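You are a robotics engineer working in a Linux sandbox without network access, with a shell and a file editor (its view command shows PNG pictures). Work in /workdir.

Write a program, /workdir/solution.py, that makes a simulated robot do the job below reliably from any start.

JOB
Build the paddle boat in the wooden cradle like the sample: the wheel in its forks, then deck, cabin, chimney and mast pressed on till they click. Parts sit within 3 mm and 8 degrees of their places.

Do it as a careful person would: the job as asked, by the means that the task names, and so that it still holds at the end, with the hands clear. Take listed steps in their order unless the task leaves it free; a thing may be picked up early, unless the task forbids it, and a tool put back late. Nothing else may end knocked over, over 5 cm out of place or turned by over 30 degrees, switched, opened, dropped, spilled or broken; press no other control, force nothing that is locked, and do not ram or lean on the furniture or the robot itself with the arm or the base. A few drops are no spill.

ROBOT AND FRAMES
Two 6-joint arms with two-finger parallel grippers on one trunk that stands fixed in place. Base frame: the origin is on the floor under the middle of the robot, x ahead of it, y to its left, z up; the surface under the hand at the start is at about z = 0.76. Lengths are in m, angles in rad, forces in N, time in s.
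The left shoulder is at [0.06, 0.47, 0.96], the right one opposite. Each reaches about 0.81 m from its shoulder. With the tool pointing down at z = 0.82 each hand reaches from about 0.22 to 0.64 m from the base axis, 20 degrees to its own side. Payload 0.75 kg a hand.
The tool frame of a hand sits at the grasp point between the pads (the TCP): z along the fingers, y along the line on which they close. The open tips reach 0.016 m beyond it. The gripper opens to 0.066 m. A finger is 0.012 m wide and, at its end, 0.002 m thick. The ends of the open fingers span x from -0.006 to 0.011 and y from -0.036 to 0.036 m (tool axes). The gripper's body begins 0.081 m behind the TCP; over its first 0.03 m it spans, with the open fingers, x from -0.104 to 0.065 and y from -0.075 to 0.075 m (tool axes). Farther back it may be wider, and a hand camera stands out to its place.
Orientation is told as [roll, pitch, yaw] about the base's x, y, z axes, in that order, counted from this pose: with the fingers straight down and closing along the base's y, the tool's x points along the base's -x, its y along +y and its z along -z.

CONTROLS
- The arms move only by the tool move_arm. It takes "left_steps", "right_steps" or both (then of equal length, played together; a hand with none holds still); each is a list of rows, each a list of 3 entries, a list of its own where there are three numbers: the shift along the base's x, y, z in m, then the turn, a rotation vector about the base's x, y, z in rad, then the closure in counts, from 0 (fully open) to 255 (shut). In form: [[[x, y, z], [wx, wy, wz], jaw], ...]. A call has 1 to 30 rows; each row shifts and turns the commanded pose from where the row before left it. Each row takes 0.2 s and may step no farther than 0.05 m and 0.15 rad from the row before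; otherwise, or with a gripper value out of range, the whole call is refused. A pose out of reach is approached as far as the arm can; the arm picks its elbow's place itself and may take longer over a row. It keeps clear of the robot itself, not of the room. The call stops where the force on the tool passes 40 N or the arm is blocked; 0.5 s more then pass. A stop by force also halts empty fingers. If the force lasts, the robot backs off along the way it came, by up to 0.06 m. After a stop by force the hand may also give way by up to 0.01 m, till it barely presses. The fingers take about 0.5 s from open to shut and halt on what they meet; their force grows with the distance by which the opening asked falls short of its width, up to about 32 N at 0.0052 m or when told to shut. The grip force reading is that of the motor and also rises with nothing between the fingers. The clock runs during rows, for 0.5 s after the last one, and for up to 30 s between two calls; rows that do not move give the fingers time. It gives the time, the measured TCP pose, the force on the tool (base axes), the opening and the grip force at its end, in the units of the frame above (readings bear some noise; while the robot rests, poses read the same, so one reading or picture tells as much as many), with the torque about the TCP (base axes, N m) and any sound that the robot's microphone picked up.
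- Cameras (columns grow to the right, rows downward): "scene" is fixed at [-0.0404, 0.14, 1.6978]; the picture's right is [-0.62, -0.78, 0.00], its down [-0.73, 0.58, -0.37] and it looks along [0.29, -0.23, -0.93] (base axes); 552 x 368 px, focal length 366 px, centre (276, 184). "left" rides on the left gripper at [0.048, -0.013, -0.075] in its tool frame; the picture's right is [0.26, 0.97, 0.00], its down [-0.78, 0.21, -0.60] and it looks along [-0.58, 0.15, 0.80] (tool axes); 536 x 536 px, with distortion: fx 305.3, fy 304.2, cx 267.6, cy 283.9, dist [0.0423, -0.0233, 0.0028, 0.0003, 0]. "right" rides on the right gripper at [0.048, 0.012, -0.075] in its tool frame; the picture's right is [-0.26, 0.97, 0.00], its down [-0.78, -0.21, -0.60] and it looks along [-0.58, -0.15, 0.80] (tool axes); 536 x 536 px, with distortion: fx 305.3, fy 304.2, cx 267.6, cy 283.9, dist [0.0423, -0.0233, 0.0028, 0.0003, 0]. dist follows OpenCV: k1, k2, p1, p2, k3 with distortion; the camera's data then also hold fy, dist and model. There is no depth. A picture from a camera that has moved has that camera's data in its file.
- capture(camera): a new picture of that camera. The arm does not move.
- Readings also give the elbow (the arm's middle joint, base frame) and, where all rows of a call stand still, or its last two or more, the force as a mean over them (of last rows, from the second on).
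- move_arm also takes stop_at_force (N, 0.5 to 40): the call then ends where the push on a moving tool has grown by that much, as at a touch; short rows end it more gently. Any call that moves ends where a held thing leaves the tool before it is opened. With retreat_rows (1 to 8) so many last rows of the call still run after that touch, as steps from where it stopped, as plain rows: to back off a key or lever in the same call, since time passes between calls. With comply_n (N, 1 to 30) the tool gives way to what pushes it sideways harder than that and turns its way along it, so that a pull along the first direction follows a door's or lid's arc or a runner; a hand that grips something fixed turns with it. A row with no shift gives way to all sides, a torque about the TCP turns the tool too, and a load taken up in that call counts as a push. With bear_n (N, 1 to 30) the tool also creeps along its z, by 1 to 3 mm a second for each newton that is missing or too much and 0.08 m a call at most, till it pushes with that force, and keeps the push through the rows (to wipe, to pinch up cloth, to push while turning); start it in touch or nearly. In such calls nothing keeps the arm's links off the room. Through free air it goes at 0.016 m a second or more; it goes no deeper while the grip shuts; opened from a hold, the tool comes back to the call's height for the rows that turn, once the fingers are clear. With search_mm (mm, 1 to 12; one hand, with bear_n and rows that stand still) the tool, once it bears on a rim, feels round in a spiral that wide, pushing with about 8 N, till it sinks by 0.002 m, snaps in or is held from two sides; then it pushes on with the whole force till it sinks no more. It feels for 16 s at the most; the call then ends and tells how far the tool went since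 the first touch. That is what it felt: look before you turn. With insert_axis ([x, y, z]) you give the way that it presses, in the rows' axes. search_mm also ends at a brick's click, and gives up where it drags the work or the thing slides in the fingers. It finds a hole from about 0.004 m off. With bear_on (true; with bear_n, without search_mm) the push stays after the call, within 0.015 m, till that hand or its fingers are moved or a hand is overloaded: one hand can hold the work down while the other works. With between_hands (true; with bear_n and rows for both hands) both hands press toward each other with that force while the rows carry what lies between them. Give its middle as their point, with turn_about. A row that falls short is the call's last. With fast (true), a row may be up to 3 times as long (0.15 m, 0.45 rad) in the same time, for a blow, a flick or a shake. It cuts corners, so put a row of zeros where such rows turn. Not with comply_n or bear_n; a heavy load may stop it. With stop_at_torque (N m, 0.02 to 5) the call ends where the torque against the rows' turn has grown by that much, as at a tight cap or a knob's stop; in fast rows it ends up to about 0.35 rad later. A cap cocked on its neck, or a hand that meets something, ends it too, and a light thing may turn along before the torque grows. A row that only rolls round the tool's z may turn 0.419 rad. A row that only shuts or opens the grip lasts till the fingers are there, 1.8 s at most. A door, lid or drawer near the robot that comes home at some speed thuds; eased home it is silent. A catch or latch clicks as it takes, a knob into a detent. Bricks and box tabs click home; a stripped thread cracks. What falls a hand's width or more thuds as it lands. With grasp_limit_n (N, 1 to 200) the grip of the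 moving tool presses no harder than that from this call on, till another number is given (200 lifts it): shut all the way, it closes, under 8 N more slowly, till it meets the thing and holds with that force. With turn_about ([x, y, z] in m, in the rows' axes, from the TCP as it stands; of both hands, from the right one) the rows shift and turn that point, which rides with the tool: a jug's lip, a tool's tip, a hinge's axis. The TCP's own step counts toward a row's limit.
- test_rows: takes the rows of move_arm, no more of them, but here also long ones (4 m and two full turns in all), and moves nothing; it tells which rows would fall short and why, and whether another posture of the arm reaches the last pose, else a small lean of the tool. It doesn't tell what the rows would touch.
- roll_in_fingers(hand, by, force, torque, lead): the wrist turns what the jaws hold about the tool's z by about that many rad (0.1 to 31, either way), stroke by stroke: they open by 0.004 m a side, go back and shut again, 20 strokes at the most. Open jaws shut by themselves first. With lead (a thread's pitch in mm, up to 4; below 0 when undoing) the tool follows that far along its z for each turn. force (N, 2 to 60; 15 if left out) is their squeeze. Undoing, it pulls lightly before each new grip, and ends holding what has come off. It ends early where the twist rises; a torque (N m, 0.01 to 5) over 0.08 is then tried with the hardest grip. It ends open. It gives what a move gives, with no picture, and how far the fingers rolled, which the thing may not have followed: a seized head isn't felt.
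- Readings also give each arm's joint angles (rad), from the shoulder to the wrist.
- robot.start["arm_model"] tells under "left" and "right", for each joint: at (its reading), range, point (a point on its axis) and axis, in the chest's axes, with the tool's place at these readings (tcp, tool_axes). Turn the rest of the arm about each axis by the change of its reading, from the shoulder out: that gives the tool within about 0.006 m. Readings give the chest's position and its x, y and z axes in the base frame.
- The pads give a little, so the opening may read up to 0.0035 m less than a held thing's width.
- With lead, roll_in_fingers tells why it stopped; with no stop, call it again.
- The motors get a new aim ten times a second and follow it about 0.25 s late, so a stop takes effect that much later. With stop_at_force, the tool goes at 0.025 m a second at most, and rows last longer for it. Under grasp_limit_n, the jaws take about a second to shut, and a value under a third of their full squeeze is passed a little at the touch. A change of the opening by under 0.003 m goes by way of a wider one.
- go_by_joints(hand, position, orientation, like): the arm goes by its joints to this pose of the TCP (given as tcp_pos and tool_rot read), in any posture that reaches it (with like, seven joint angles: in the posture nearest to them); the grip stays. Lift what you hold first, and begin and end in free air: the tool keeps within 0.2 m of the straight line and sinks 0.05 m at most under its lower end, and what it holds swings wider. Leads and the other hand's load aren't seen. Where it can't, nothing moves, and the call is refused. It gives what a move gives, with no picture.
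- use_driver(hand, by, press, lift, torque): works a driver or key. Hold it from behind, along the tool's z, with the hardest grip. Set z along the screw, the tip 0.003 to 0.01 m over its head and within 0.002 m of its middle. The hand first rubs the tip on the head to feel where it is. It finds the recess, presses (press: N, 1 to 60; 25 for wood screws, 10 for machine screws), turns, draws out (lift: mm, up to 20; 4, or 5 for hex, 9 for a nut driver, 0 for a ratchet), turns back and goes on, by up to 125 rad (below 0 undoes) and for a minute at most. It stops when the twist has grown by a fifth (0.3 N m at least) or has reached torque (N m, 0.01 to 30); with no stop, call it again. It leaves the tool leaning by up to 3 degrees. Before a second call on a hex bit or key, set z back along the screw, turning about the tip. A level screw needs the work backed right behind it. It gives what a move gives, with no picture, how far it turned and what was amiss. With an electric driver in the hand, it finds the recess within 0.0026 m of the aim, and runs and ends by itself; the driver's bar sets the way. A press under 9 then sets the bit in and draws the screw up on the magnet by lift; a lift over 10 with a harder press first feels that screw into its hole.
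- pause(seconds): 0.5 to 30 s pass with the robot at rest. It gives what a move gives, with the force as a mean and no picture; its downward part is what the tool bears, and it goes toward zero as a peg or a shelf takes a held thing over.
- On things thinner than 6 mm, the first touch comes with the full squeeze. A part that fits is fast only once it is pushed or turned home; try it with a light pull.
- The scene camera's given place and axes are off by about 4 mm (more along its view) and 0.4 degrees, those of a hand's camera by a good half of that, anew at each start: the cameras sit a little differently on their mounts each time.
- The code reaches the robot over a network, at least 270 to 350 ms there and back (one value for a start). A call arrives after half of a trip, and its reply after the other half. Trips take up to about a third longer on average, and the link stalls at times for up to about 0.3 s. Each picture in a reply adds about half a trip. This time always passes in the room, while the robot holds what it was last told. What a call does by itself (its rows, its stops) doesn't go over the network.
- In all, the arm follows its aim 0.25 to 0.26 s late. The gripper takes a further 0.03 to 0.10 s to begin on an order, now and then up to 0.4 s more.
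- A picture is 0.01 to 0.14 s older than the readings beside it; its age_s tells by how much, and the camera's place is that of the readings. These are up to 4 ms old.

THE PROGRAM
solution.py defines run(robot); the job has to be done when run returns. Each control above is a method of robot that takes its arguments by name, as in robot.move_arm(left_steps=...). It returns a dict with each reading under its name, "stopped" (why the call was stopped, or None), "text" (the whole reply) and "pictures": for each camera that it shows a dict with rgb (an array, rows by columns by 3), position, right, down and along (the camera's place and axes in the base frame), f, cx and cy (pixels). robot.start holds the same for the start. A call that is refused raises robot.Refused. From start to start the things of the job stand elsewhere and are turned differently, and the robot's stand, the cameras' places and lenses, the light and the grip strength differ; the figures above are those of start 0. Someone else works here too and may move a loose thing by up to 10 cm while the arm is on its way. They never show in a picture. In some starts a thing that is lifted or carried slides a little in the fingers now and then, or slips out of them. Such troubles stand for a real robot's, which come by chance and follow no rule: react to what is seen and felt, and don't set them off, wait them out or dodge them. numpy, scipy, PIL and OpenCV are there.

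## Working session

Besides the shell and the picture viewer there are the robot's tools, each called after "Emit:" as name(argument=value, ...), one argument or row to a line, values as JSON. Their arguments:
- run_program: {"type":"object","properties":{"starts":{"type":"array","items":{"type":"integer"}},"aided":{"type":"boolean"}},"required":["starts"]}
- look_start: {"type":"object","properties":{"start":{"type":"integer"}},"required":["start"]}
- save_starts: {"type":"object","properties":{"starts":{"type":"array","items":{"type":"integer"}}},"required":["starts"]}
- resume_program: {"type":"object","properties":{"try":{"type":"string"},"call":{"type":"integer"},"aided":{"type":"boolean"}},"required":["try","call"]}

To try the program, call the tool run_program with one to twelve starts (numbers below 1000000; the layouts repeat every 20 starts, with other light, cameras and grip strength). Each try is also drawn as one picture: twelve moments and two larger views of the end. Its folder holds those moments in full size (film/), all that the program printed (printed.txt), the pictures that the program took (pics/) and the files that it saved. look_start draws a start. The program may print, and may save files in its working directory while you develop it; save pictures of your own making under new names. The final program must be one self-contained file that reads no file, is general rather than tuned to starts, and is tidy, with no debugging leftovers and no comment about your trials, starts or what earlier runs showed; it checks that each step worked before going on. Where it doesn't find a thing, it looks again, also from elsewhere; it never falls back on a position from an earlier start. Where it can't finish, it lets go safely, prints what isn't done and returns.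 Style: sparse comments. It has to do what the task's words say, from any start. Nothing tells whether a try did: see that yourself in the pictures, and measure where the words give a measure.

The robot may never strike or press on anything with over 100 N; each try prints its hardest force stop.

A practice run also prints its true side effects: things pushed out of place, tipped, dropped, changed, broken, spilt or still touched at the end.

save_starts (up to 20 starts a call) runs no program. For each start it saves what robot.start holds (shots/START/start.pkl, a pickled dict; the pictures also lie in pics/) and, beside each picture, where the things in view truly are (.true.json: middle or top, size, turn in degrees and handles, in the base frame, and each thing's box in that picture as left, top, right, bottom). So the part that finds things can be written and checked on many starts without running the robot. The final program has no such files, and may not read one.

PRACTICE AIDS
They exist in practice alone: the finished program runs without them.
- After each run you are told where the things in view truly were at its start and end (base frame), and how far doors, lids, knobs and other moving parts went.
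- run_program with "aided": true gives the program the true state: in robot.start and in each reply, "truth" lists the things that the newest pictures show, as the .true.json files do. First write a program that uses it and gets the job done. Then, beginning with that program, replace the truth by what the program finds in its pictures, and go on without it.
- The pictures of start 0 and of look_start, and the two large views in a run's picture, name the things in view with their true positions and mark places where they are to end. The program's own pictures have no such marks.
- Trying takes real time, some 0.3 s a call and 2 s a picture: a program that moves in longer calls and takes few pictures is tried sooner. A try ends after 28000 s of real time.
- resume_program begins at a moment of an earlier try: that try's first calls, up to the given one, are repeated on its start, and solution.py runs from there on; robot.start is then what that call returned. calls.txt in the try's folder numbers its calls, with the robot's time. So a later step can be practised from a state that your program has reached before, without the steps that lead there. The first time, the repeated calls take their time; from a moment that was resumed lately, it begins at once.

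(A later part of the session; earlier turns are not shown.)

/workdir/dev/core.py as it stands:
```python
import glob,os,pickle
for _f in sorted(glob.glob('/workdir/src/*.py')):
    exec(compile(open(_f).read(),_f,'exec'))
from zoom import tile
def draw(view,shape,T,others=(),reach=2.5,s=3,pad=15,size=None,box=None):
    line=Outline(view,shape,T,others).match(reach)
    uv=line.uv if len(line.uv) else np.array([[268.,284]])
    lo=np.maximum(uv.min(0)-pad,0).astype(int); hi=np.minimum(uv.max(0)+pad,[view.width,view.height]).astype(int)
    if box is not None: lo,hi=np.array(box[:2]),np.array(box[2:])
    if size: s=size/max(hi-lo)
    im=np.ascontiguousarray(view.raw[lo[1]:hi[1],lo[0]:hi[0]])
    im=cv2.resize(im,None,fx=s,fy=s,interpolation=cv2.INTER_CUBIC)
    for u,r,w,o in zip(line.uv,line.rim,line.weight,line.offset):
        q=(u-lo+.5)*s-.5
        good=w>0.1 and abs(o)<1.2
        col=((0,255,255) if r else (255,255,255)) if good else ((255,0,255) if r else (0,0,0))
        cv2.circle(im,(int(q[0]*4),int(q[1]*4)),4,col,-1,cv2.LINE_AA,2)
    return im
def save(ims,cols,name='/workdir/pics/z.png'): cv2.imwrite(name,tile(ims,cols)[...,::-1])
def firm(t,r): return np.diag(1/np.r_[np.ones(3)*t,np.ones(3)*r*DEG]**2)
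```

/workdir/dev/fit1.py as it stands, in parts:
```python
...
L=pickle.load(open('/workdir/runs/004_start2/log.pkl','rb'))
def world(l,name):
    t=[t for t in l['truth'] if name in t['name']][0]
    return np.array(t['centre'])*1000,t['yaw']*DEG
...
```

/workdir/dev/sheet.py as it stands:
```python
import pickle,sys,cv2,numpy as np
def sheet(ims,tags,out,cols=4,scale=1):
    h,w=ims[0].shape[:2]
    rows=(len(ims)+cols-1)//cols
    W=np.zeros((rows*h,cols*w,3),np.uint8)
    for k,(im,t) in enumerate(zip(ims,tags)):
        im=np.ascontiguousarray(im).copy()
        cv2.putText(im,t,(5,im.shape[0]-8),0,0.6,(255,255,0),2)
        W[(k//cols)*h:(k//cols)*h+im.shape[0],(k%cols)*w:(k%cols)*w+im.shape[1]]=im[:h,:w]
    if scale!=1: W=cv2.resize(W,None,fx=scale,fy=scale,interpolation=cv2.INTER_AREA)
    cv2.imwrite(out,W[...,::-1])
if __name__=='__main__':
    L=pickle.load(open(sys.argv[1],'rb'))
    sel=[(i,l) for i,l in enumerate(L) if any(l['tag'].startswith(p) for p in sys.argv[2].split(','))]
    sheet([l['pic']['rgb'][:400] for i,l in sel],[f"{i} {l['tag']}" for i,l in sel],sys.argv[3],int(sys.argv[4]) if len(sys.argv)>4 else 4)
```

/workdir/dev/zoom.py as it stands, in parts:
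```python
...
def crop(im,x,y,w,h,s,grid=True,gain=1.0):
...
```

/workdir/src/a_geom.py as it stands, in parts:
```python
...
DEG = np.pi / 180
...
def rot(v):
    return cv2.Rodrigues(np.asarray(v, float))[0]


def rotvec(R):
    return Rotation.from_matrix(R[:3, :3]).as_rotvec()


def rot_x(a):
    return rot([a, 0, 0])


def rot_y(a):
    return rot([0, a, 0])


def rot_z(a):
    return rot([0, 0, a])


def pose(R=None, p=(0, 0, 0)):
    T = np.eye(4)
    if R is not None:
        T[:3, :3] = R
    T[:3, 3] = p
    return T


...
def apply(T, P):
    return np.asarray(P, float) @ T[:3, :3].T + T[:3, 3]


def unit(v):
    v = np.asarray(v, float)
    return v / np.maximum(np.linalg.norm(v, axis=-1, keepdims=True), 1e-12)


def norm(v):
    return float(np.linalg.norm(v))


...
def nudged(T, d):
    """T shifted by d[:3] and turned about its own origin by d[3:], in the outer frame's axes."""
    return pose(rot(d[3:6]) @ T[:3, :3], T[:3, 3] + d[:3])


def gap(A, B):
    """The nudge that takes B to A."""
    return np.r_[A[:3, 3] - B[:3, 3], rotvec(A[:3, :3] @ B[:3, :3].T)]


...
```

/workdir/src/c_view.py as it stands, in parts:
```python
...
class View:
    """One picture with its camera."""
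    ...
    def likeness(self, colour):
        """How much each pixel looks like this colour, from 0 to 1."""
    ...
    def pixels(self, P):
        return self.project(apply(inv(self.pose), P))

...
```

View /workdir/pics/z.png

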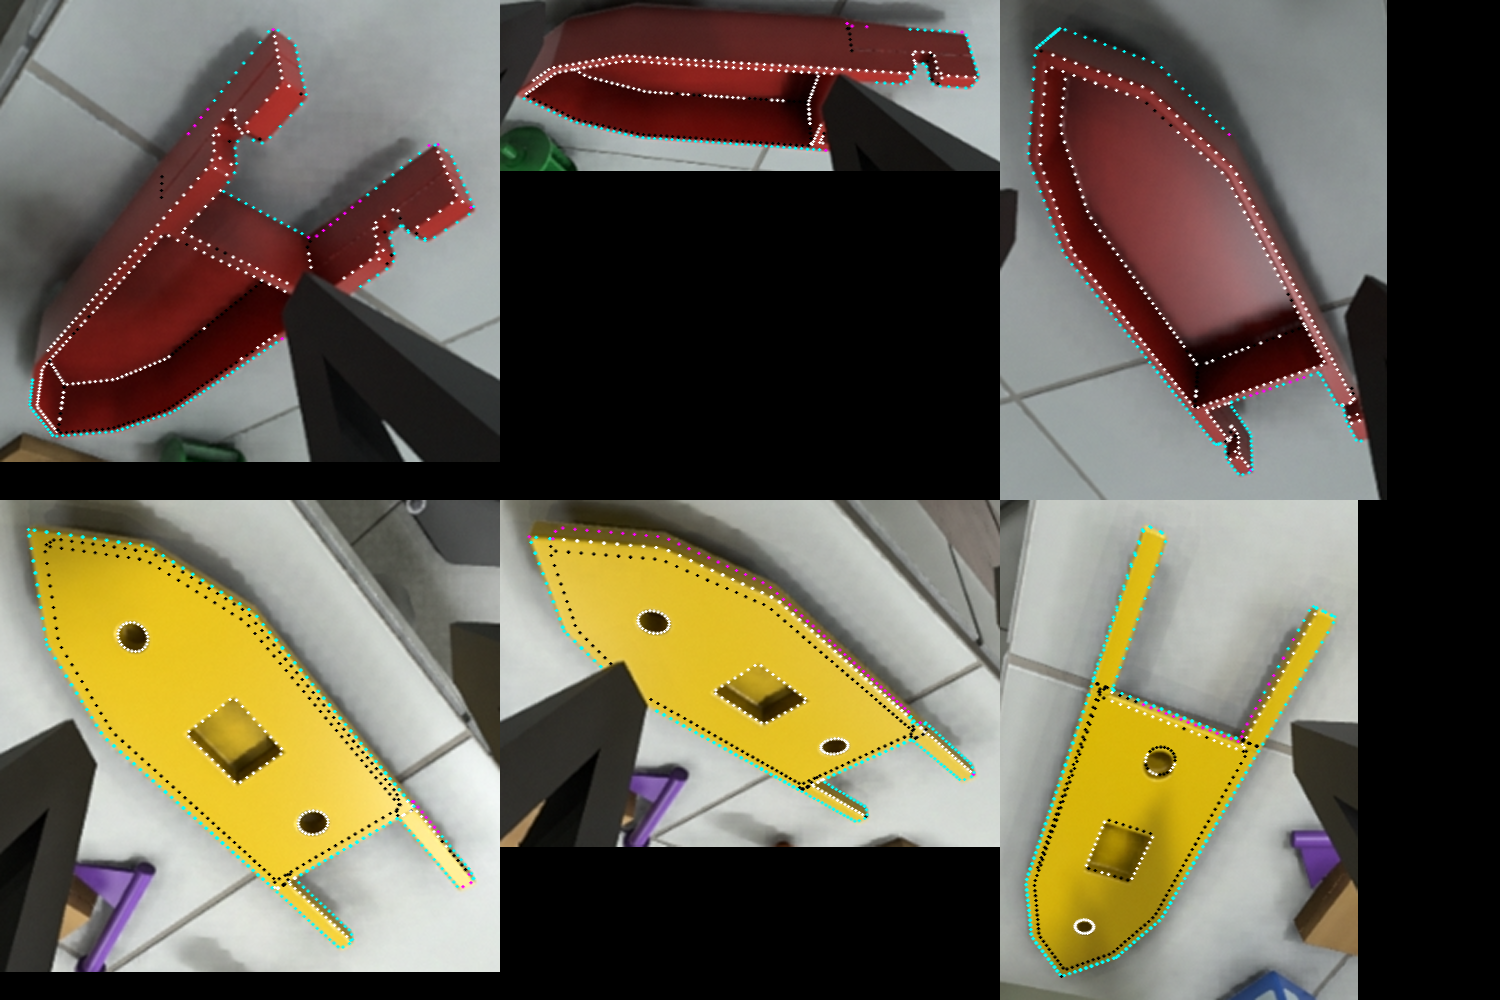

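```bash
cd /workdir/dev; cat > err1.py <<'E'
from fit1 import *
np.set_printoptions(precision=1,suppress=True,linewidth=150)
for name,z,side in(('hull',788-23.1,'left'),('deck',773,'right')):
    V,p=pickle.load(open(f'{name}.pkl','rb'))
    for T,i in V:
        v=View(L[i]['pic']); c,a=world(L[i],name); W=pose(rot_z(a),[c[0],c[1],z])
        cam=W@inv(T); r=L[i]['r']
        tool=pose(Rotation.from_euler('xyz',r[side+'_tool_rot']).as_matrix()@np.diag([-1.,1,-1]),np.array(r[side+'_tcp_pos'])*1000)
        X=inv(tool)@v.given
        true=cam@inv(X); g=gap(true,tool)
        print(L[i]['tag'].ljust(16),g[:3],g[3:]/DEG,'tool',tool[:3,:3].T@g[3:]/DEG,np.round(r[side+'_joint angles'],2),X[:3,3])
E
python3 err1.py
```

```text
hull_0_0         [-2.5 -2.7  2.6] [ 1.9 -2.2 -6.5] tool [-1.8 -2.2  6.5] [0.6 0.1 0.  2.2 0.  0.8 0.6] [ 48.3 -11.8 -74.7]
hull_0_30        [-8.7  3.1 -2. ] [ 1.  -7.5 -5.5] tool [-3.6 -7.5  4.4] [0.4 0.5 0.  1.7 0.2 1.4 0.3] [ 47.9 -11.7 -75. ]
hull_-60_0       [0.9 1.8 2.4] [ 1.9 -2.6 -6.6] tool [-3.2  0.6  6.5] [ 0.5  0.1  0.   2.2  0.   0.8 -0.6] [ 48.5 -12.4 -74.7]
hull_-120_0      [3.7 0.1 3.8] [ 2.  -3.6 -6.3] tool [-2.   3.7  6.3] [ 0.4  0.2  0.   2.1  0.   0.9 -1.7] [ 48.6 -13.3 -75. ]
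hull_-120_30     [ 6.7 -8.   7.4] [ 1.5 -1.2 -6.6] tool [-3.4  2.1  5.5] [ 0.8  0.2  0.   2.1 -0.6  1.1 -1. ] [ 48.1 -13.4 -74.4]
hull_-60_-20     [-3.1  2.3 -0.5] [ 2.6 -2.8 -6.5] tool [-1.3  1.1  7.4] [ 0.3  0.   0.   2.5  0.6  0.5 -1.3] [ 48.5 -12.6 -75.1]
hull_0_-20       [-6.  -8.8  2.8] [ 1.8 -2.1 -7.2] tool [ 0.9 -2.1  7.4] [ 0.8  0.   0.   2.5 -0.6  0.5  1.3] [ 47.8 -12.  -75.2]
hull_60_0        [-3.  -7.4  2.4] [ 1.7 -2.7 -6.4] tool [ 1.6 -2.8  6.4] [ 0.6  0.2  0.   2.  -0.   0.9  1.7] [ 47.3 -12.  -75. ]
hull_110_0       [ 1.1 -9.   0.9] [ 2.3 -1.9 -6.5] tool [ 2.7 -1.5  6.4] [ 0.6  0.3  0.   1.9 -0.   0.9  2.5] [ 47.1 -12.4 -75.2]
stern_100_0      [ 1.  -7.6  1.9] [ 1.3 -1.7 -6.7] tool [ 2.2 -1.1  6.6] [ 0.5  0.3  0.   2.1 -0.   0.8  2.2] [ 46.9 -12.1 -74.9]
stern_60_0       [-1.2 -6.6  1.9] [ 1.9 -1.7 -6.6] tool [ 0.6 -2.6  6.6] [ 0.5  0.2  0.   2.2 -0.   0.7  1.5] [ 47.3 -11.9 -75. ]
stern_0_0        [-2.  -1.7  2.1] [ 1.9 -1.8 -6.8] tool [-2.  -1.9  6.7] [0.4 0.2 0.  2.3 0.  0.7 0.4] [ 48.1 -11.8 -75. ]
stern_0_30       [-1.5  2.9  0.7] [ 1.2 -1.6 -6.2] tool [-4.1 -1.6  4.8] [0.3 0.5 0.  1.8 0.2 1.3 0.2] [ 48.3 -11.8 -74.8]
stern_-60_0      [1.1 1.5 2.5] [ 1.9 -2.  -6.9] tool [-2.8  0.8  6.9] [ 0.4  0.2  0.   2.3  0.   0.7 -0.7] [ 48.8 -12.5 -74.6]
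stern_-120_0     [5.  0.3 2.6] [ 2.  -2.4 -6.7] tool [-1.   3.1  6.7] [ 0.3  0.2  0.   2.2  0.   0.8 -1.8] [ 48.1 -13.3 -75.2]
stern_-120_-20   [ 1.1  4.1 -2.7] [ 1.8 -2.2 -6.3] tool [1.3 2.8 6.2] [ 0.1  0.3  0.   2.1  0.4  0.9 -2.3] [ 48.3 -13.  -75.6]
deck_0_0         [4.8 4.3 2.5] [-0.1  1.3  3. ] tool [ 0.1  1.3 -3. ] [ 0.9  0.3  0.   1.9 -0.   0.9  0.9] [ 46.6  13.1 -74.8]
deck_0_30        [-1.3  1.6 -2.5] [-0.4 -1.6  2.5] tool [ 1.5 -1.6 -2. ] [0.7 0.6 0.  1.4 0.3 1.5 0.6] [ 46.4  13.1 -75.4]
deck_60_0        [-1.7  4.9  2.1] [-0.5 -1.4  2.8] tool [ 1.5 -0.2 -2.8] [ 0.8  0.3  0.   1.9  0.   0.9 -0.2] [ 47.4  12.1 -74.5]
deck_120_0       [-2.5  3.3  1.1] [-0.1 -1.3  3. ] tool [ 1.1  0.8 -2.9] [ 0.7  0.3  0.   1.9  0.   0.9 -1.4] [ 47.8  11.7 -74.8]
deck_120_30      [-3.3  7.1  2.1] [-0.3 -1.4  3.1] tool [ 2.4  1.  -2.2] [ 1.   0.5  0.   1.6 -0.4  1.3 -0.9] [ 47.4  11.6 -75.1]
deck_60_-20      [-4.8  4.6  2.7] [-0.6 -1.9  2.9] tool [ 0.9 -0.4 -3.3] [ 0.8  0.2  0.   2.3  0.3  0.4 -0.6] [ 47.1  12.  -74.8]
deck_0_-20       [-3.3  9.   2.7] [-0.4 -1.4  3. ] tool [-0.6 -1.4 -3. ] [ 1.1  0.3  0.   2.1 -0.5  0.7  1.5] [ 47.1  13.  -74.7]
deck_-60_0       [-1.   0.8  1.6] [ 0.4 -1.5  3.1] tool [-1.5 -0.4 -3.1] [ 0.9  0.4  0.   1.7 -0.   1.   2. ] [ 47.5  14.  -75.2]
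```

```bash
cd /workdir/dev; cat > kin.py <<'E'
from fit1 import *
np.set_printoptions(precision=1,suppress=True,linewidth=170)
J6=[0,1,3,4,5,6]
class Kin:
    def __init__(s,start,side):
        m=start['arm_model'][side]; C=pose(np.array(start['chest axes']).T,np.array(start['chest position'])*1000)
        s.q0=np.array(m['at'])[J6]; s.pt=apply(C,np.array(m['point'])[J6]*1000); s.ax=unit(np.array(m['axis'])[J6]@C[:3,:3].T)
        u,_,vt=np.linalg.svd(np.array(m['tool_axes']).T); s.T0=C@pose(u@vt,np.array(m['tcp'])*1000); s.rng=np.array(m['range'])[J6]
    def fk(s,q,full=False):
        T=np.eye(4); A=[];P=[]
        for k in range(6):
            A.append(T[:3,:3]@s.ax[k]); P.append(apply(T,s.pt[k]))
            R=rot(s.ax[k]*(q[k]-s.q0[k])); T=T@pose(R,s.pt[k]-R@s.pt[k])
        T=T@s.T0
        return (T,np.array(A),np.array(P)) if full else T
def tool(r,side): return pose(Rotation.from_euler('xyz',r[side+'_tool_rot']).as_matrix()@np.diag([-1.,1,-1]),np.array(r[side+'_tcp_pos'])*1000)
if __name__=='__main__':
  st=pickle.load(open('/workdir/shots/2/start.pkl','rb'))
  for name,z,side in(('hull',788-23.1,'left'),('deck',773,'right')):
    K=Kin(st,side)
    for l in [l for l in L if l['cam']==side][::6]:
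        q=np.array(l['r'][side+'_joint angles'])[J6]; g=gap(tool(l['r'],side),K.fk(q)); X=inv(K.fk(q))@View(l['pic']).given
        print(l['tag'].ljust(16),g[:3],g[3:]/DEG,X[:3,3],rotvec(X)/DEG)
    V,p=pickle.load(open(f'{name}.pkl','rb'))
    V=[(T,i) for T,i in V if i not in(1,35)]
    Q=[np.array(L[i]['r'][side+'_joint angles'])[J6] for T,i in V]
    X=inv(K.fk(Q[0]))@View(L[V[0][1]]['pic']).given
    c,a=world(L[V[0][1]],name); W=pose(rot_z(a),[c[0],c[1],z])
    def res(x):
        Wn=nudged(W,np.r_[x[12:15],0,0,x[15]]); out=[]
        for q,(T,i) in zip(Q,V):
            g=gap(inv(K.fk(q+x[:6])@nudged(X,x[6:12]))@Wn,T); out+=list(g/np.r_[.5,.5,1,np.ones(3)*.4*DEG])
        return np.r_[out,x[:6]/0.1,x[6:9]/2.5,x[9:12]/0.005,x[12:15]/[.4,.4,2],x[15]/.006]
    s=least_squares(res,np.zeros(16),loss='soft_l1'); x=s.x
    print('dq',x[:6]/DEG,'cam',x[6:9],x[9:12]/DEG,'obj',x[12:15],x[15]/DEG)
    print(s.fun[:6*len(V)].reshape(-1,6)*[.5,.5,1,.4,.4,.4])
E
python3 kin.py
```

```text
hull_0_0         [-0.   0.   0.2] [-0.1 -0.   0. ] [ 48.3 -11.7 -74.9] [-31.1 -24.   72.4]
hull_0_-20       [ 0.2  0.  -0. ] [-0.1 -0.1  0.1] [ 47.7 -12.1 -75. ] [-31.1 -24.   72.3]
stern_0_30       [-0.2  0.1 -0.3] [ 0.   0.1 -0.1] [ 48.2 -11.7 -74.4] [-31.1 -23.9  72.5]
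wheel_-60_0      [ 0.   0.6 -0.1] [-0.   0.1  0.1] [ 49.  -12.2 -75. ] [-31.1 -24.   72.4]
sample_0_-25     [-0.1 -0.1 -0.3] [-0.1 -0.1 -0.1] [ 48.  -11.6 -75. ] [-31.1 -24.1  72.5]
cradle_-90_30    [-0.7  0.1 -0.9] [0.1 0.1 0. ] [ 48.4 -13.6 -74.1] [-31.1 -24.   72.4]
dq [ 1.7 -0.1  0.2 -3.5 -1.3 -2.5] cam [ 3.4 -0.2 -1.4] [-0.3  0.1  0. ] obj [ 1.1 -0.2 -1. ] -0.11417405387369524
[[-0.6 -0.2 -0.6  0.1  0.1  0. ]
 [-0.2  0.6 -0.3 -0.1  0.1  0.1]
 [ 0.4  0.3 -1.2  0.6  0.9  0.6]
 [-0.9  0.1  0.2  0.2 -0.2 -0.3]
 [-0.   0.1  0.3 -0.2 -0.1  0.1]
 [-0.5  1.  -0.  -0.4  0.   0.1]
 [ 0.5 -0.5 -0.5 -0.2 -0.2 -0.3]
 [ 0.1 -0.   1.1 -0.7 -0.2  0. ]
 [ 0.3  0.4  1.   0.1  0.   0.1]
 [-1.   0.4  0.3 -0.2  0.1 -0.1]
 [ 1.  -0.3  0.3  0.1  0.3  0. ]
 [ 0.2 -0.2  0.5  0.3 -0.   0. ]
 [ 0.  -0.2  0.   0.1 -0.1  0.2]
 [-0.1 -0.6 -0.6  0.3  0.2 -0. ]
 [ 0.3 -0.4 -1.4 -0.1  0.1  0. ]]
deck_0_0         [0.1 0.1 0.4] [ 0.  -0.1 -0. ] [ 46.6  13.2 -75.2] [-25.8 -33.4 100.8]
deck_0_-20       [-0.2 -0.1 -0.6] [-0.1  0.1  0. ] [ 47.4  12.9 -74.2] [-25.6 -33.3 100.8]
cabin_60_0       [ 0.4  0.  -0. ] [0.  0.  0.1] [ 46.8  11.8 -74.7] [-25.7 -33.4 100.8]
chimney_0_30     [-0.4  0.1 -0.4] [-0.   0.   0.1] [ 46.5  13.2 -74.3] [-25.5 -33.3 100.8]
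mast_0_-25       [ 0.3  0.8 -0.4] [-0.1 -0.1  0. ] [ 46.9  13.  -74.1] [-25.8 -33.3 100.7]
sample_45_-30    [-0.1  0.2  0. ] [-0.  0. -0.] [ 47.3  12.1 -74.2] [-25.7 -33.4 100.8]
dq [ 1.3 -0.2  0.3 -2.  -1.1 -0.6] cam [-0.7  0.3 -0.3] [ 0.   0.1 -0. ] obj [ 0.1  0.  -0.8] 0.16032157998875365
[[-0.1 -0.3  0.1  0.3  0.2 -0.1]
 [-0.2 -0.1 -0.3  0.3  0.1  0.3]
 [ 0.1 -0.3 -0.1 -0.6  0.3  0.2]
 [-0.2  0.6 -0.3  0.2 -0.2 -0.3]
 [ 0.2  0.8 -0.5 -0.3 -0.2  0.1]
 [ 0.2 -0.8  0.4 -0.4 -0.6 -0.1]
 [ 0.1  0.5  0.9  0.8  0.  -0.1]]
```

```bash
cd /workdir; cat > dev/xarm.py <<'E'

import pickle
J6=[0,1,3,4,5,6]
DOWN=np.diag([-1.,1,-1])
LOG=[]; MOVES=[]
def tool_pose(r,side): return pose(Rotation.from_euler('xyz',r[side+'_tool_rot']).as_matrix()@DOWN,np.array(r[side+'_tcp_pos'])*1000)
class XArm:
    def __init__(s,robot,side,dq):
        start=robot.start; s.robot=robot; s.side=side; s.dq=np.array(dq)*DEG; s.jaw=0
        m=start['arm_model'][side]; C=pose(np.array(start['chest axes']).T,np.array(start['chest position'])*1000)
        s.q0=np.array(m['at'])[J6]; s.pt=apply(C,np.array(m['point'])[J6]*1000); s.ax=unit(np.array(m['axis'])[J6]@C[:3,:3].T)
        u,_,vt=np.linalg.svd(np.array(m['tool_axes']).T); s.T0=C@pose(u@vt,np.array(m['tcp'])*1000); s.rng=np.array(m['range'])[J6]
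        s.r=start; s.aim=pose(DOWN,tool_pose(start,side)[:3,3]); s.qa=s.ik(s.aim,s.q0)
    def fk(s,q,full=False):
        T=np.eye(4); A=[];P=[]
        for k in range(6):
            A.append(T[:3,:3]@s.ax[k]); P.append(apply(T,s.pt[k]))
            R=rot(s.ax[k]*(q[k]-s.q0[k])); T=T@pose(R,s.pt[k]-R@s.pt[k])
        T=T@s.T0
        if full: A=np.array(A); return T,np.c_[np.cross(A,T[:3,3]-np.array(P)),A].T
        return T
    def ik(s,T,q):
        q=np.array(q); W=np.r_[1,1,1,200,200,200]
        for i in range(60):
            F,J=s.fk(q,True); e=gap(T,F)*W
            if norm(e)<0.01: return q
            J=J*W[:,None]; d=np.linalg.solve(J.T@J+25*np.eye(6),J.T@e); q=q+d*min(1,0.3/norm(d))
        return None
    def q(s): return np.array(s.r[s.side+'_joint angles'])[J6]
    def true(s): return s.fk(s.q()+s.dq)
    def send(s,poses,**kw):
        rows=[]
        for T in poses:
            g=gap(T,s.aim); rows.append([list(g[:3]/1000),list(g[3:]),s.jaw]); s.aim=T
        for i in range(0,len(rows),30):
            s.r=s.robot.move_arm(**{s.side+'_steps':rows[i:i+30]},**kw)
            extra={k:v for k,v in s.r.items() if not k.startswith(('left_','right_','chest','text','truth','pictures','left joints','right joints')) and k!='t' and v is not None}
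            if extra: print('   note',extra)
        MOVES.append(dict(side=s.side,qa=s.qa.copy(),q=s.q(),aim=s.aim,r={k:v for k,v in s.r.items() if k not in('pictures','truth','text')}))
    def goq(s,q,jaw=None,v=40,**kw):
        if jaw is not None: s.jaw=jaw
        n=1
        while True:
            P=[s.fk(s.qa+(q-s.qa)*k/n) for k in range(n+1)]
            G=np.array([gap(a,b) for a,b in zip(P[1:],P[:-1])])
            if np.linalg.norm(G[:,:3],axis=1).max()<v and np.linalg.norm(G[:,3:],axis=1).max()<0.14: break
            n+=1
        s.qa=np.array(q); s.send(P[1:]+[P[-1]],**kw)
    def go(s,T,jaw=None,v=40,fix=0,**kw):
        q=s.qa+s.dq; A=s.fk(q); g=gap(T,A)
        for k in range(1,9):
            q=s.ik(nudged(A,g*k/8),q)
            if q is None: break
        if q is None or (q-s.dq<s.rng[:,0]+.03).any() or (q-s.dq>s.rng[:,1]-.03).any(): print('   out of reach',T[:3,3].round(),None if q is None else q.round(2)); return False
        s.goq(q-s.dq,jaw,v,**kw)
        for i in range(fix): s.goq(s.qa+(q-s.dq-s.q()))
        return True
    def grip(s,w,**kw):
        s.jaw=int(round(255*(1-w/66))); s.send([s.aim],**kw); s.send([s.aim]*2)
    def shot(s,tag,other=None):
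        c=s.robot.capture(camera=s.side); r=(other.r if other and other.r['t']>s.r['t'] else s.r)
        LOG.append(dict(tag=tag,cam=s.side,pic=c['pictures'][s.side],truth=c.get('truth'),r={k:v for k,v in r.items() if k not in('pictures','truth','text')}))
def dump(): pickle.dump(LOG,open('log.pkl','wb')); pickle.dump(MOVES,open('moves.pkl','wb'))
def truth(r): return {t['name'].split()[-1]:t for t in r['truth']}
def att(yaw,pitch=0,roll=0): return rot_z(yaw*DEG)@rot_y(pitch*DEG)@rot_x(roll*DEG)@DOWN
def view(a,tag,tgt,yaw,pitch,dist,shot=True):
    R=att(yaw,pitch); sg=1 if a.side=='left' else -1
    p=np.array(tgt)-R@(np.array([48,-13*sg,-75])+np.array([-0.45,0.13*sg,0.89])*dist)
    if a.go(pose(R,p)) and shot: a.shot(f'{tag}_{yaw}_{pitch}')
E
cat src/a_geom.py dev/xarm.py > solution.py; cat >> solution.py <<'E'
def run(robot):
  try:
    T=truth(robot.start); L=XArm(robot,'left',[1.7,-0.1,0.2,-3.5,-1.3,-2.5]); R=XArm(robot,'right',[1.3,-.2,.3,-2,-1.1,-.6])
    P={k:np.array(v['centre'])*1000 for k,v in T.items()}; Y={k:v.get('yaw') for k,v in T.items()}
    c=P['boat']-[115,0,47]
    for A,B,sg in((L,R,1),(R,L,-1)):
        B.go(pose(att(0),[300,-sg*330,1030])); A.go(pose(att(0),[380,120*sg+60,930]))
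        for yaw,pitch,d in[(0,0,190),(0,25,190),(0,-20,190),(-sg*45,0,180),(-sg*90,0,190),(-sg*90,-20,190),(-sg*135,0,190),(-sg*60,15,230),(sg*45,0,180),(sg*90,0,190),(sg*60,-20,230),(0,10,260)]:
            view(A,'cradle',c,yaw,pitch,d)
        A.go(pose(att(-sg*45),[400,100,920])); q=A.qa.copy()
        for d in [.03,.02,.012,.006,0,-.006,-.012,-.02,-.03,-.026,-.022,-.018,-.014,-.01,-.006,-.002,.002,.006,.01,.014,.018]:
            A.goq(q+d)
        A.go(pose(att(0,20),[400,330 if sg>0 else 300,900]) if sg>0 else pose(att(0,10),[330,-20,900]))
        for w in (66,54,40,25,12,0):
            A.grip(w); A.shot(f'fingers_{w}')
        A.grip(66)
    R.go(pose(att(0),[300,-250,1030]))
    H=np.array([380,60,930.])
    L.go(pose(att(0),H+[0,60,0]))
    view(R,'v',H+[0,0,90],70,-55,300,False)
    for yaw in(70,25,-20,-65,-110,-155):
        L.go(pose(att(yaw),H+[0,60,0])); R.shot(f'gripper_{yaw}',L)
    def show(A,B,name,p,yaw,w,d,poses):
        sg=1 if A is L else -1
        B.go(pose(att(sg*60,-30),[330,-sg*220,1000]))
        A.go(pose(att(yaw),p+[0,0,130]),jaw=0); A.go(pose(att(yaw),p+[0,0,35]),fix=1); A.go(pose(att(yaw),p),v=12,fix=1); A.shot(name+'_pre'); A.grip(0)
        print(name,A.r[A.side+'_gripper_width'],A.r[A.side+'_gripper_force'])
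        A.go(pose(att(yaw),p+[0,0,130])); A.shot(name+'_held')
        H=np.array([380,40*sg,920.])
        A.go(pose(att(yaw),H)); view(B,'v',H-[0,0,10],sg*70,-55,d,False)
        for y,tilt in poses:
            if A.go(pose(rot(np.array([-sg,.3,0])*tilt*DEG)@att(y),H)): B.shot(f'{name}_{y}_{tilt}',A)
        B.go(pose(att(sg*60,-30),[330,-sg*220,1000]))
        A.go(pose(att(yaw),H)); A.go(pose(att(yaw),p+[0,0,100])); A.go(pose(att(yaw),p+[0,0,25]),fix=1); A.go(pose(att(yaw),p+[0,0,1]),v=8); A.grip(66); A.go(pose(att(yaw),p+[0,0,130]))
    show(L,R,'hull',P['hull']*[1,1,0]+[0,0,787],Y['hull'],66,215,[(-84,0),(-20,0),(25,0),(70,0),(25,40),(-20,45),(-84,40)])
    show(L,R,'wheel',P['wheel']*[1,1,0]+[0,0,803],Y['wheel'],66,165,[(-70,0),(-20,0),(25,0),(70,0),(70,40)])
    show(R,L,'deck',P['deck']*[1,1,0]+[0,0,780],Y['deck']+180,66,215,[(87,0),(20,0),(-25,0),(-70,0),(-25,40),(20,45),(87,40)])
    show(R,L,'cabin',P['cabin']*[1,1,0]+[0,0,798],Y['cabin'],66,165,[(68,0),(20,0),(-25,0),(-70,0),(-25,40),(20,45)])
    show(R,L,'chimney',P['chimney']*[1,1,0]+[0,0,803],0,66,165,[(20,0),(-70,0),(-70,40)])
  finally: dump()
E
```

```text
(no output)
```

Emit:
run_program(
  starts=[2],
  aided=true,
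)

```text
start 2: the program ran to its end; ended at 453 s after 296 calls; force stops 0; side effects: none; picture: runs/005_start2/film.png
truly, at the start (base frame, m): red hull middle [0.36, 0.297, 0.774], turned -84.0 degrees; green paddle wheel middle [0.457, 0.207, 0.779], turned -70.0 degrees; yellow deck middle [0.34, -0.164, 0.766], turned -93.0 degrees; blue cabin middle [0.435, -0.24, 0.778], turned 68.0 degrees; orange chimney middle [0.424, -0.074, 0.782], turned -146.0 degrees; purple mast middle [0.436, -0.153, 0.764], turned -70.0 degrees; kitchen scale tare button middle [0.569, -0.205, 0.779], slid to -0.0 (shut 0.0, open 0.002); kitchen scale middle [0.655, -0.15, 0.769], turned -90.0 degrees; glued sample boat middle [0.552, 0.126, 0.817], turned -90.0 degrees; marker pen middle [0.605, 0.15, 0.769], turned -78.0 degrees; sealer timer middle [0.777, -0.067, 0.79], turned to -51.4 degrees (shut -120.0, open 120.0)
truly, at the end (base frame, m): red hull middle [0.358, 0.296, 0.774], turned -84.0 degrees; green paddle wheel middle [0.466, 0.181, 0.779], turned -72.0 degrees; yellow deck middle [0.341, -0.163, 0.766], turned -92.0 degrees; blue cabin middle [0.436, -0.24, 0.778], turned 68.0 degrees; orange chimney middle [0.423, -0.075, 0.782], turned -146.0 degrees; purple mast middle [0.436, -0.153, 0.764], turned -70.0 degrees; kitchen scale tare button middle [0.569, -0.205, 0.779], slid to -0.0 (shut 0.0, open 0.002); glued sample boat middle [0.552, 0.126, 0.817], turned -90.0 degrees; kitchen scale middle [0.655, -0.15, 0.769], turned -90.0 degrees; marker pen middle [0.605, 0.15, 0.769], turned -78.0 degrees; sealer timer middle [0.777, -0.067, 0.79], turned to -51.4 degrees (shut -120.0, open 120.0)
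truly, parts that move: kitchen scale tare button slides from 0 (shut) to 2 (open) mm: -0 at the start, -0 to -0 on the way, -0 at the end; sealer timer turns from -120 (shut) to 120 (open) degrees: -51.4 at the start, -51.4 to -51.4 on the way, -51.4 at the end; top stock drawer slides from 0 (shut) to 475 (open) mm: 0 at the start, 0 to 0 on the way, 0 at the end; tool cupboard door turns from 0 (shut) to 108 (open) degrees: 0 at the start, 0 to 0 on the way, 0 at the end
   out of reach [400. 138. 864.] None
   out of reach [443. 138. 871.] None
   out of reach [370. 138. 846.] None
   out of reach [406. 110. 855.] None
   out of reach [425.  88. 864.] None
   out of reach [455.  91. 864.] None
   out of reach [412. 117. 910.] None
   out of reach [421. 157. 855.] None
   out of reach [449. 164. 864.] None
   out of reach [403. 218. 873.] None
   out of reach [396. 147. 936.] None
   out of reach [400. 100. 920.] None
hull 0.0531 20.8
wheel 0.0381 21.2
deck 0.0531 21.3
cabin 0.0329 21.0
chimney 0.0174 21.0
```

```bash
cd /workdir; python3 - <<'E'
import pickle,sys; sys.path.insert(0,'dev')
from sheet import sheet
L=pickle.load(open('runs/005_start2/log.pkl','rb'))
print([(i,l['tag']) for i,l in enumerate(L)])
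sel=[(i,l) for i,l in enumerate(L) if l['tag'].startswith('gripper') or (l['tag'] in('fingers_54','fingers_25','fingers_0') and l['cam']=='left') or l['tag'] in('hull_held','wheel_held','chimney_held')]
sheet([l['pic']['rgb'] for i,l in sel],[f"{i} {l['tag']}" for i,l in sel],'pics/a.png',4,0.75)
E
```

```text
[(0, 'cradle_0_0'), (1, 'cradle_0_25'), (2, 'cradle_0_-20'), (3, 'cradle_-45_0'), (4, 'cradle_-90_0'), (5, 'cradle_-90_-20'), (6, 'cradle_-135_0'), (7, 'cradle_-60_15'), (8, 'cradle_45_0'), (9, 'cradle_90_0'), (10, 'cradle_60_-20'), (11, 'cradle_0_10'), (12, 'fingers_66'), (13, 'fingers_54'), (14, 'fingers_40'), (15, 'fingers_25'), (16, 'fingers_12'), (17, 'fingers_0'), (18, 'cradle_90_-20'), (19, 'fingers_66'), (20, 'fingers_54'), (21, 'fingers_40'), (22, 'fingers_25'), (23, 'fingers_12'), (24, 'fingers_0'), (25, 'gripper_70'), (26, 'gripper_25'), (27, 'gripper_-20'), (28, 'gripper_-65'), (29, 'gripper_-110'), (30, 'gripper_-155'), (31, 'hull_pre'), (32, 'hull_held'), (33, 'hull_-84_0'), (34, 'hull_-20_0'), (35, 'hull_25_0'), (36, 'hull_70_0'), (37, 'hull_25_40'), (38, 'hull_-20_45'), (39, 'hull_-84_40'), (40, 'wheel_pre'), (41, 'wheel_held'), (42, 'wheel_-70_0'), (43, 'wheel_-20_0'), (44, 'wheel_25_0'), (45, 'wheel_70_0'), (46, 'wheel_70_40'), (47, 'deck_pre'), (48, 'deck_held'), (49, 'deck_87_0'), (50, 'deck_20_0'), (51, 'deck_-25_0'), (52, 'deck_-70_0'), (53, 'deck_-25_40'), (54, 'deck_20_45'), (55, 'deck_87_40'), (56, 'cabin_pre'), (57, 'cabin_held'), (58, 'cabin_68_0'), (59, 'cabin_20_0'), (60, 'cabin_-25_0'), (61, 'cabin_-70_0'), (62, 'cabin_-25_40'), (63, 'cabin_20_45'), (64, 'chimney_pre'), (65, 'chimney_held'), (66, 'chimney_20_0'), (67, 'chimney_-70_0'), (68, 'chimney_-70_40')]
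```

View /workdir/pics/a.png

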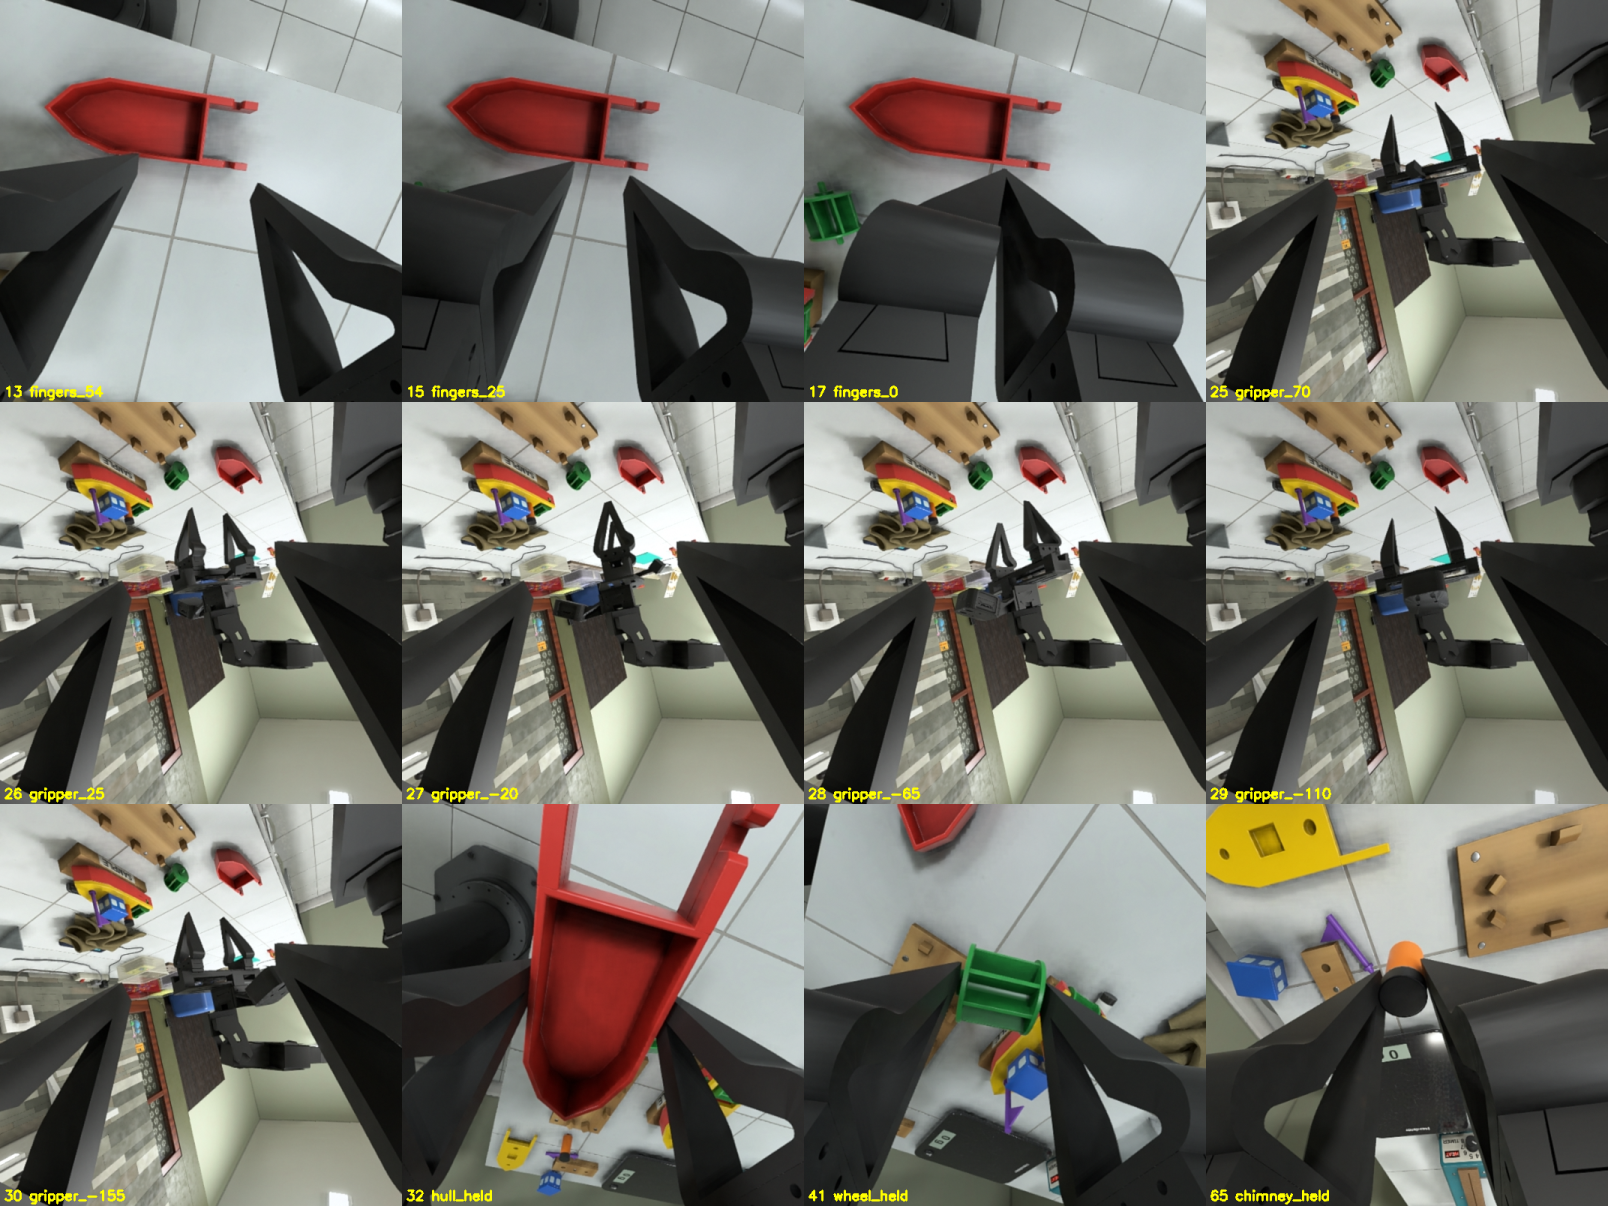

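```bash
cd /workdir; python3 - <<'E'
import pickle,sys; sys.path.insert(0,'dev')
from core import *
from zoom import crop
L=pickle.load(open('runs/005_start2/log.pkl','rb'))
cs=[crop(L[i]['pic']['rgb'],190,115,190,190,2,False,gain=1.6) for i in (25,27,29,28)]
for i,c in [(34,RED),(36,RED),(37,RED),(38,RED),(50,YELLOW),(52,YELLOW),(53,YELLOW),(54,YELLOW),(43,GREEN),(45,GREEN),(59,BLUE),(62,BLUE),(61,BLUE),(66,ORANGE),(67,ORANGE),(68,ORANGE)]:
    v=View(L[i]['pic']); side='right' if L[i]['cam']=='left' else 'left'; p=np.array(L[i]['r'][side+'_tcp_pos'])*1000
    m=(v.likeness(c)>.5).astype(np.uint8); n,lab,st,cen=cv2.connectedComponentsWithStats(m)
    u=v.pixels(p); k=1+np.argmin(np.linalg.norm(cen[1:]-u,axis=1)+1e3*(st[1:,4]<300)); x,y,w,h=st[k,:4]
    S=max(w,h)+ (20 if c in(RED,YELLOW) else 50); cs.append(crop(v.raw,max(0,x+w//2-S//2),max(0,y+h//2-S//2),S,S,380/S,False,1.3)[:380,:380])
save(cs,5)
E
```

```text
(no output)
```

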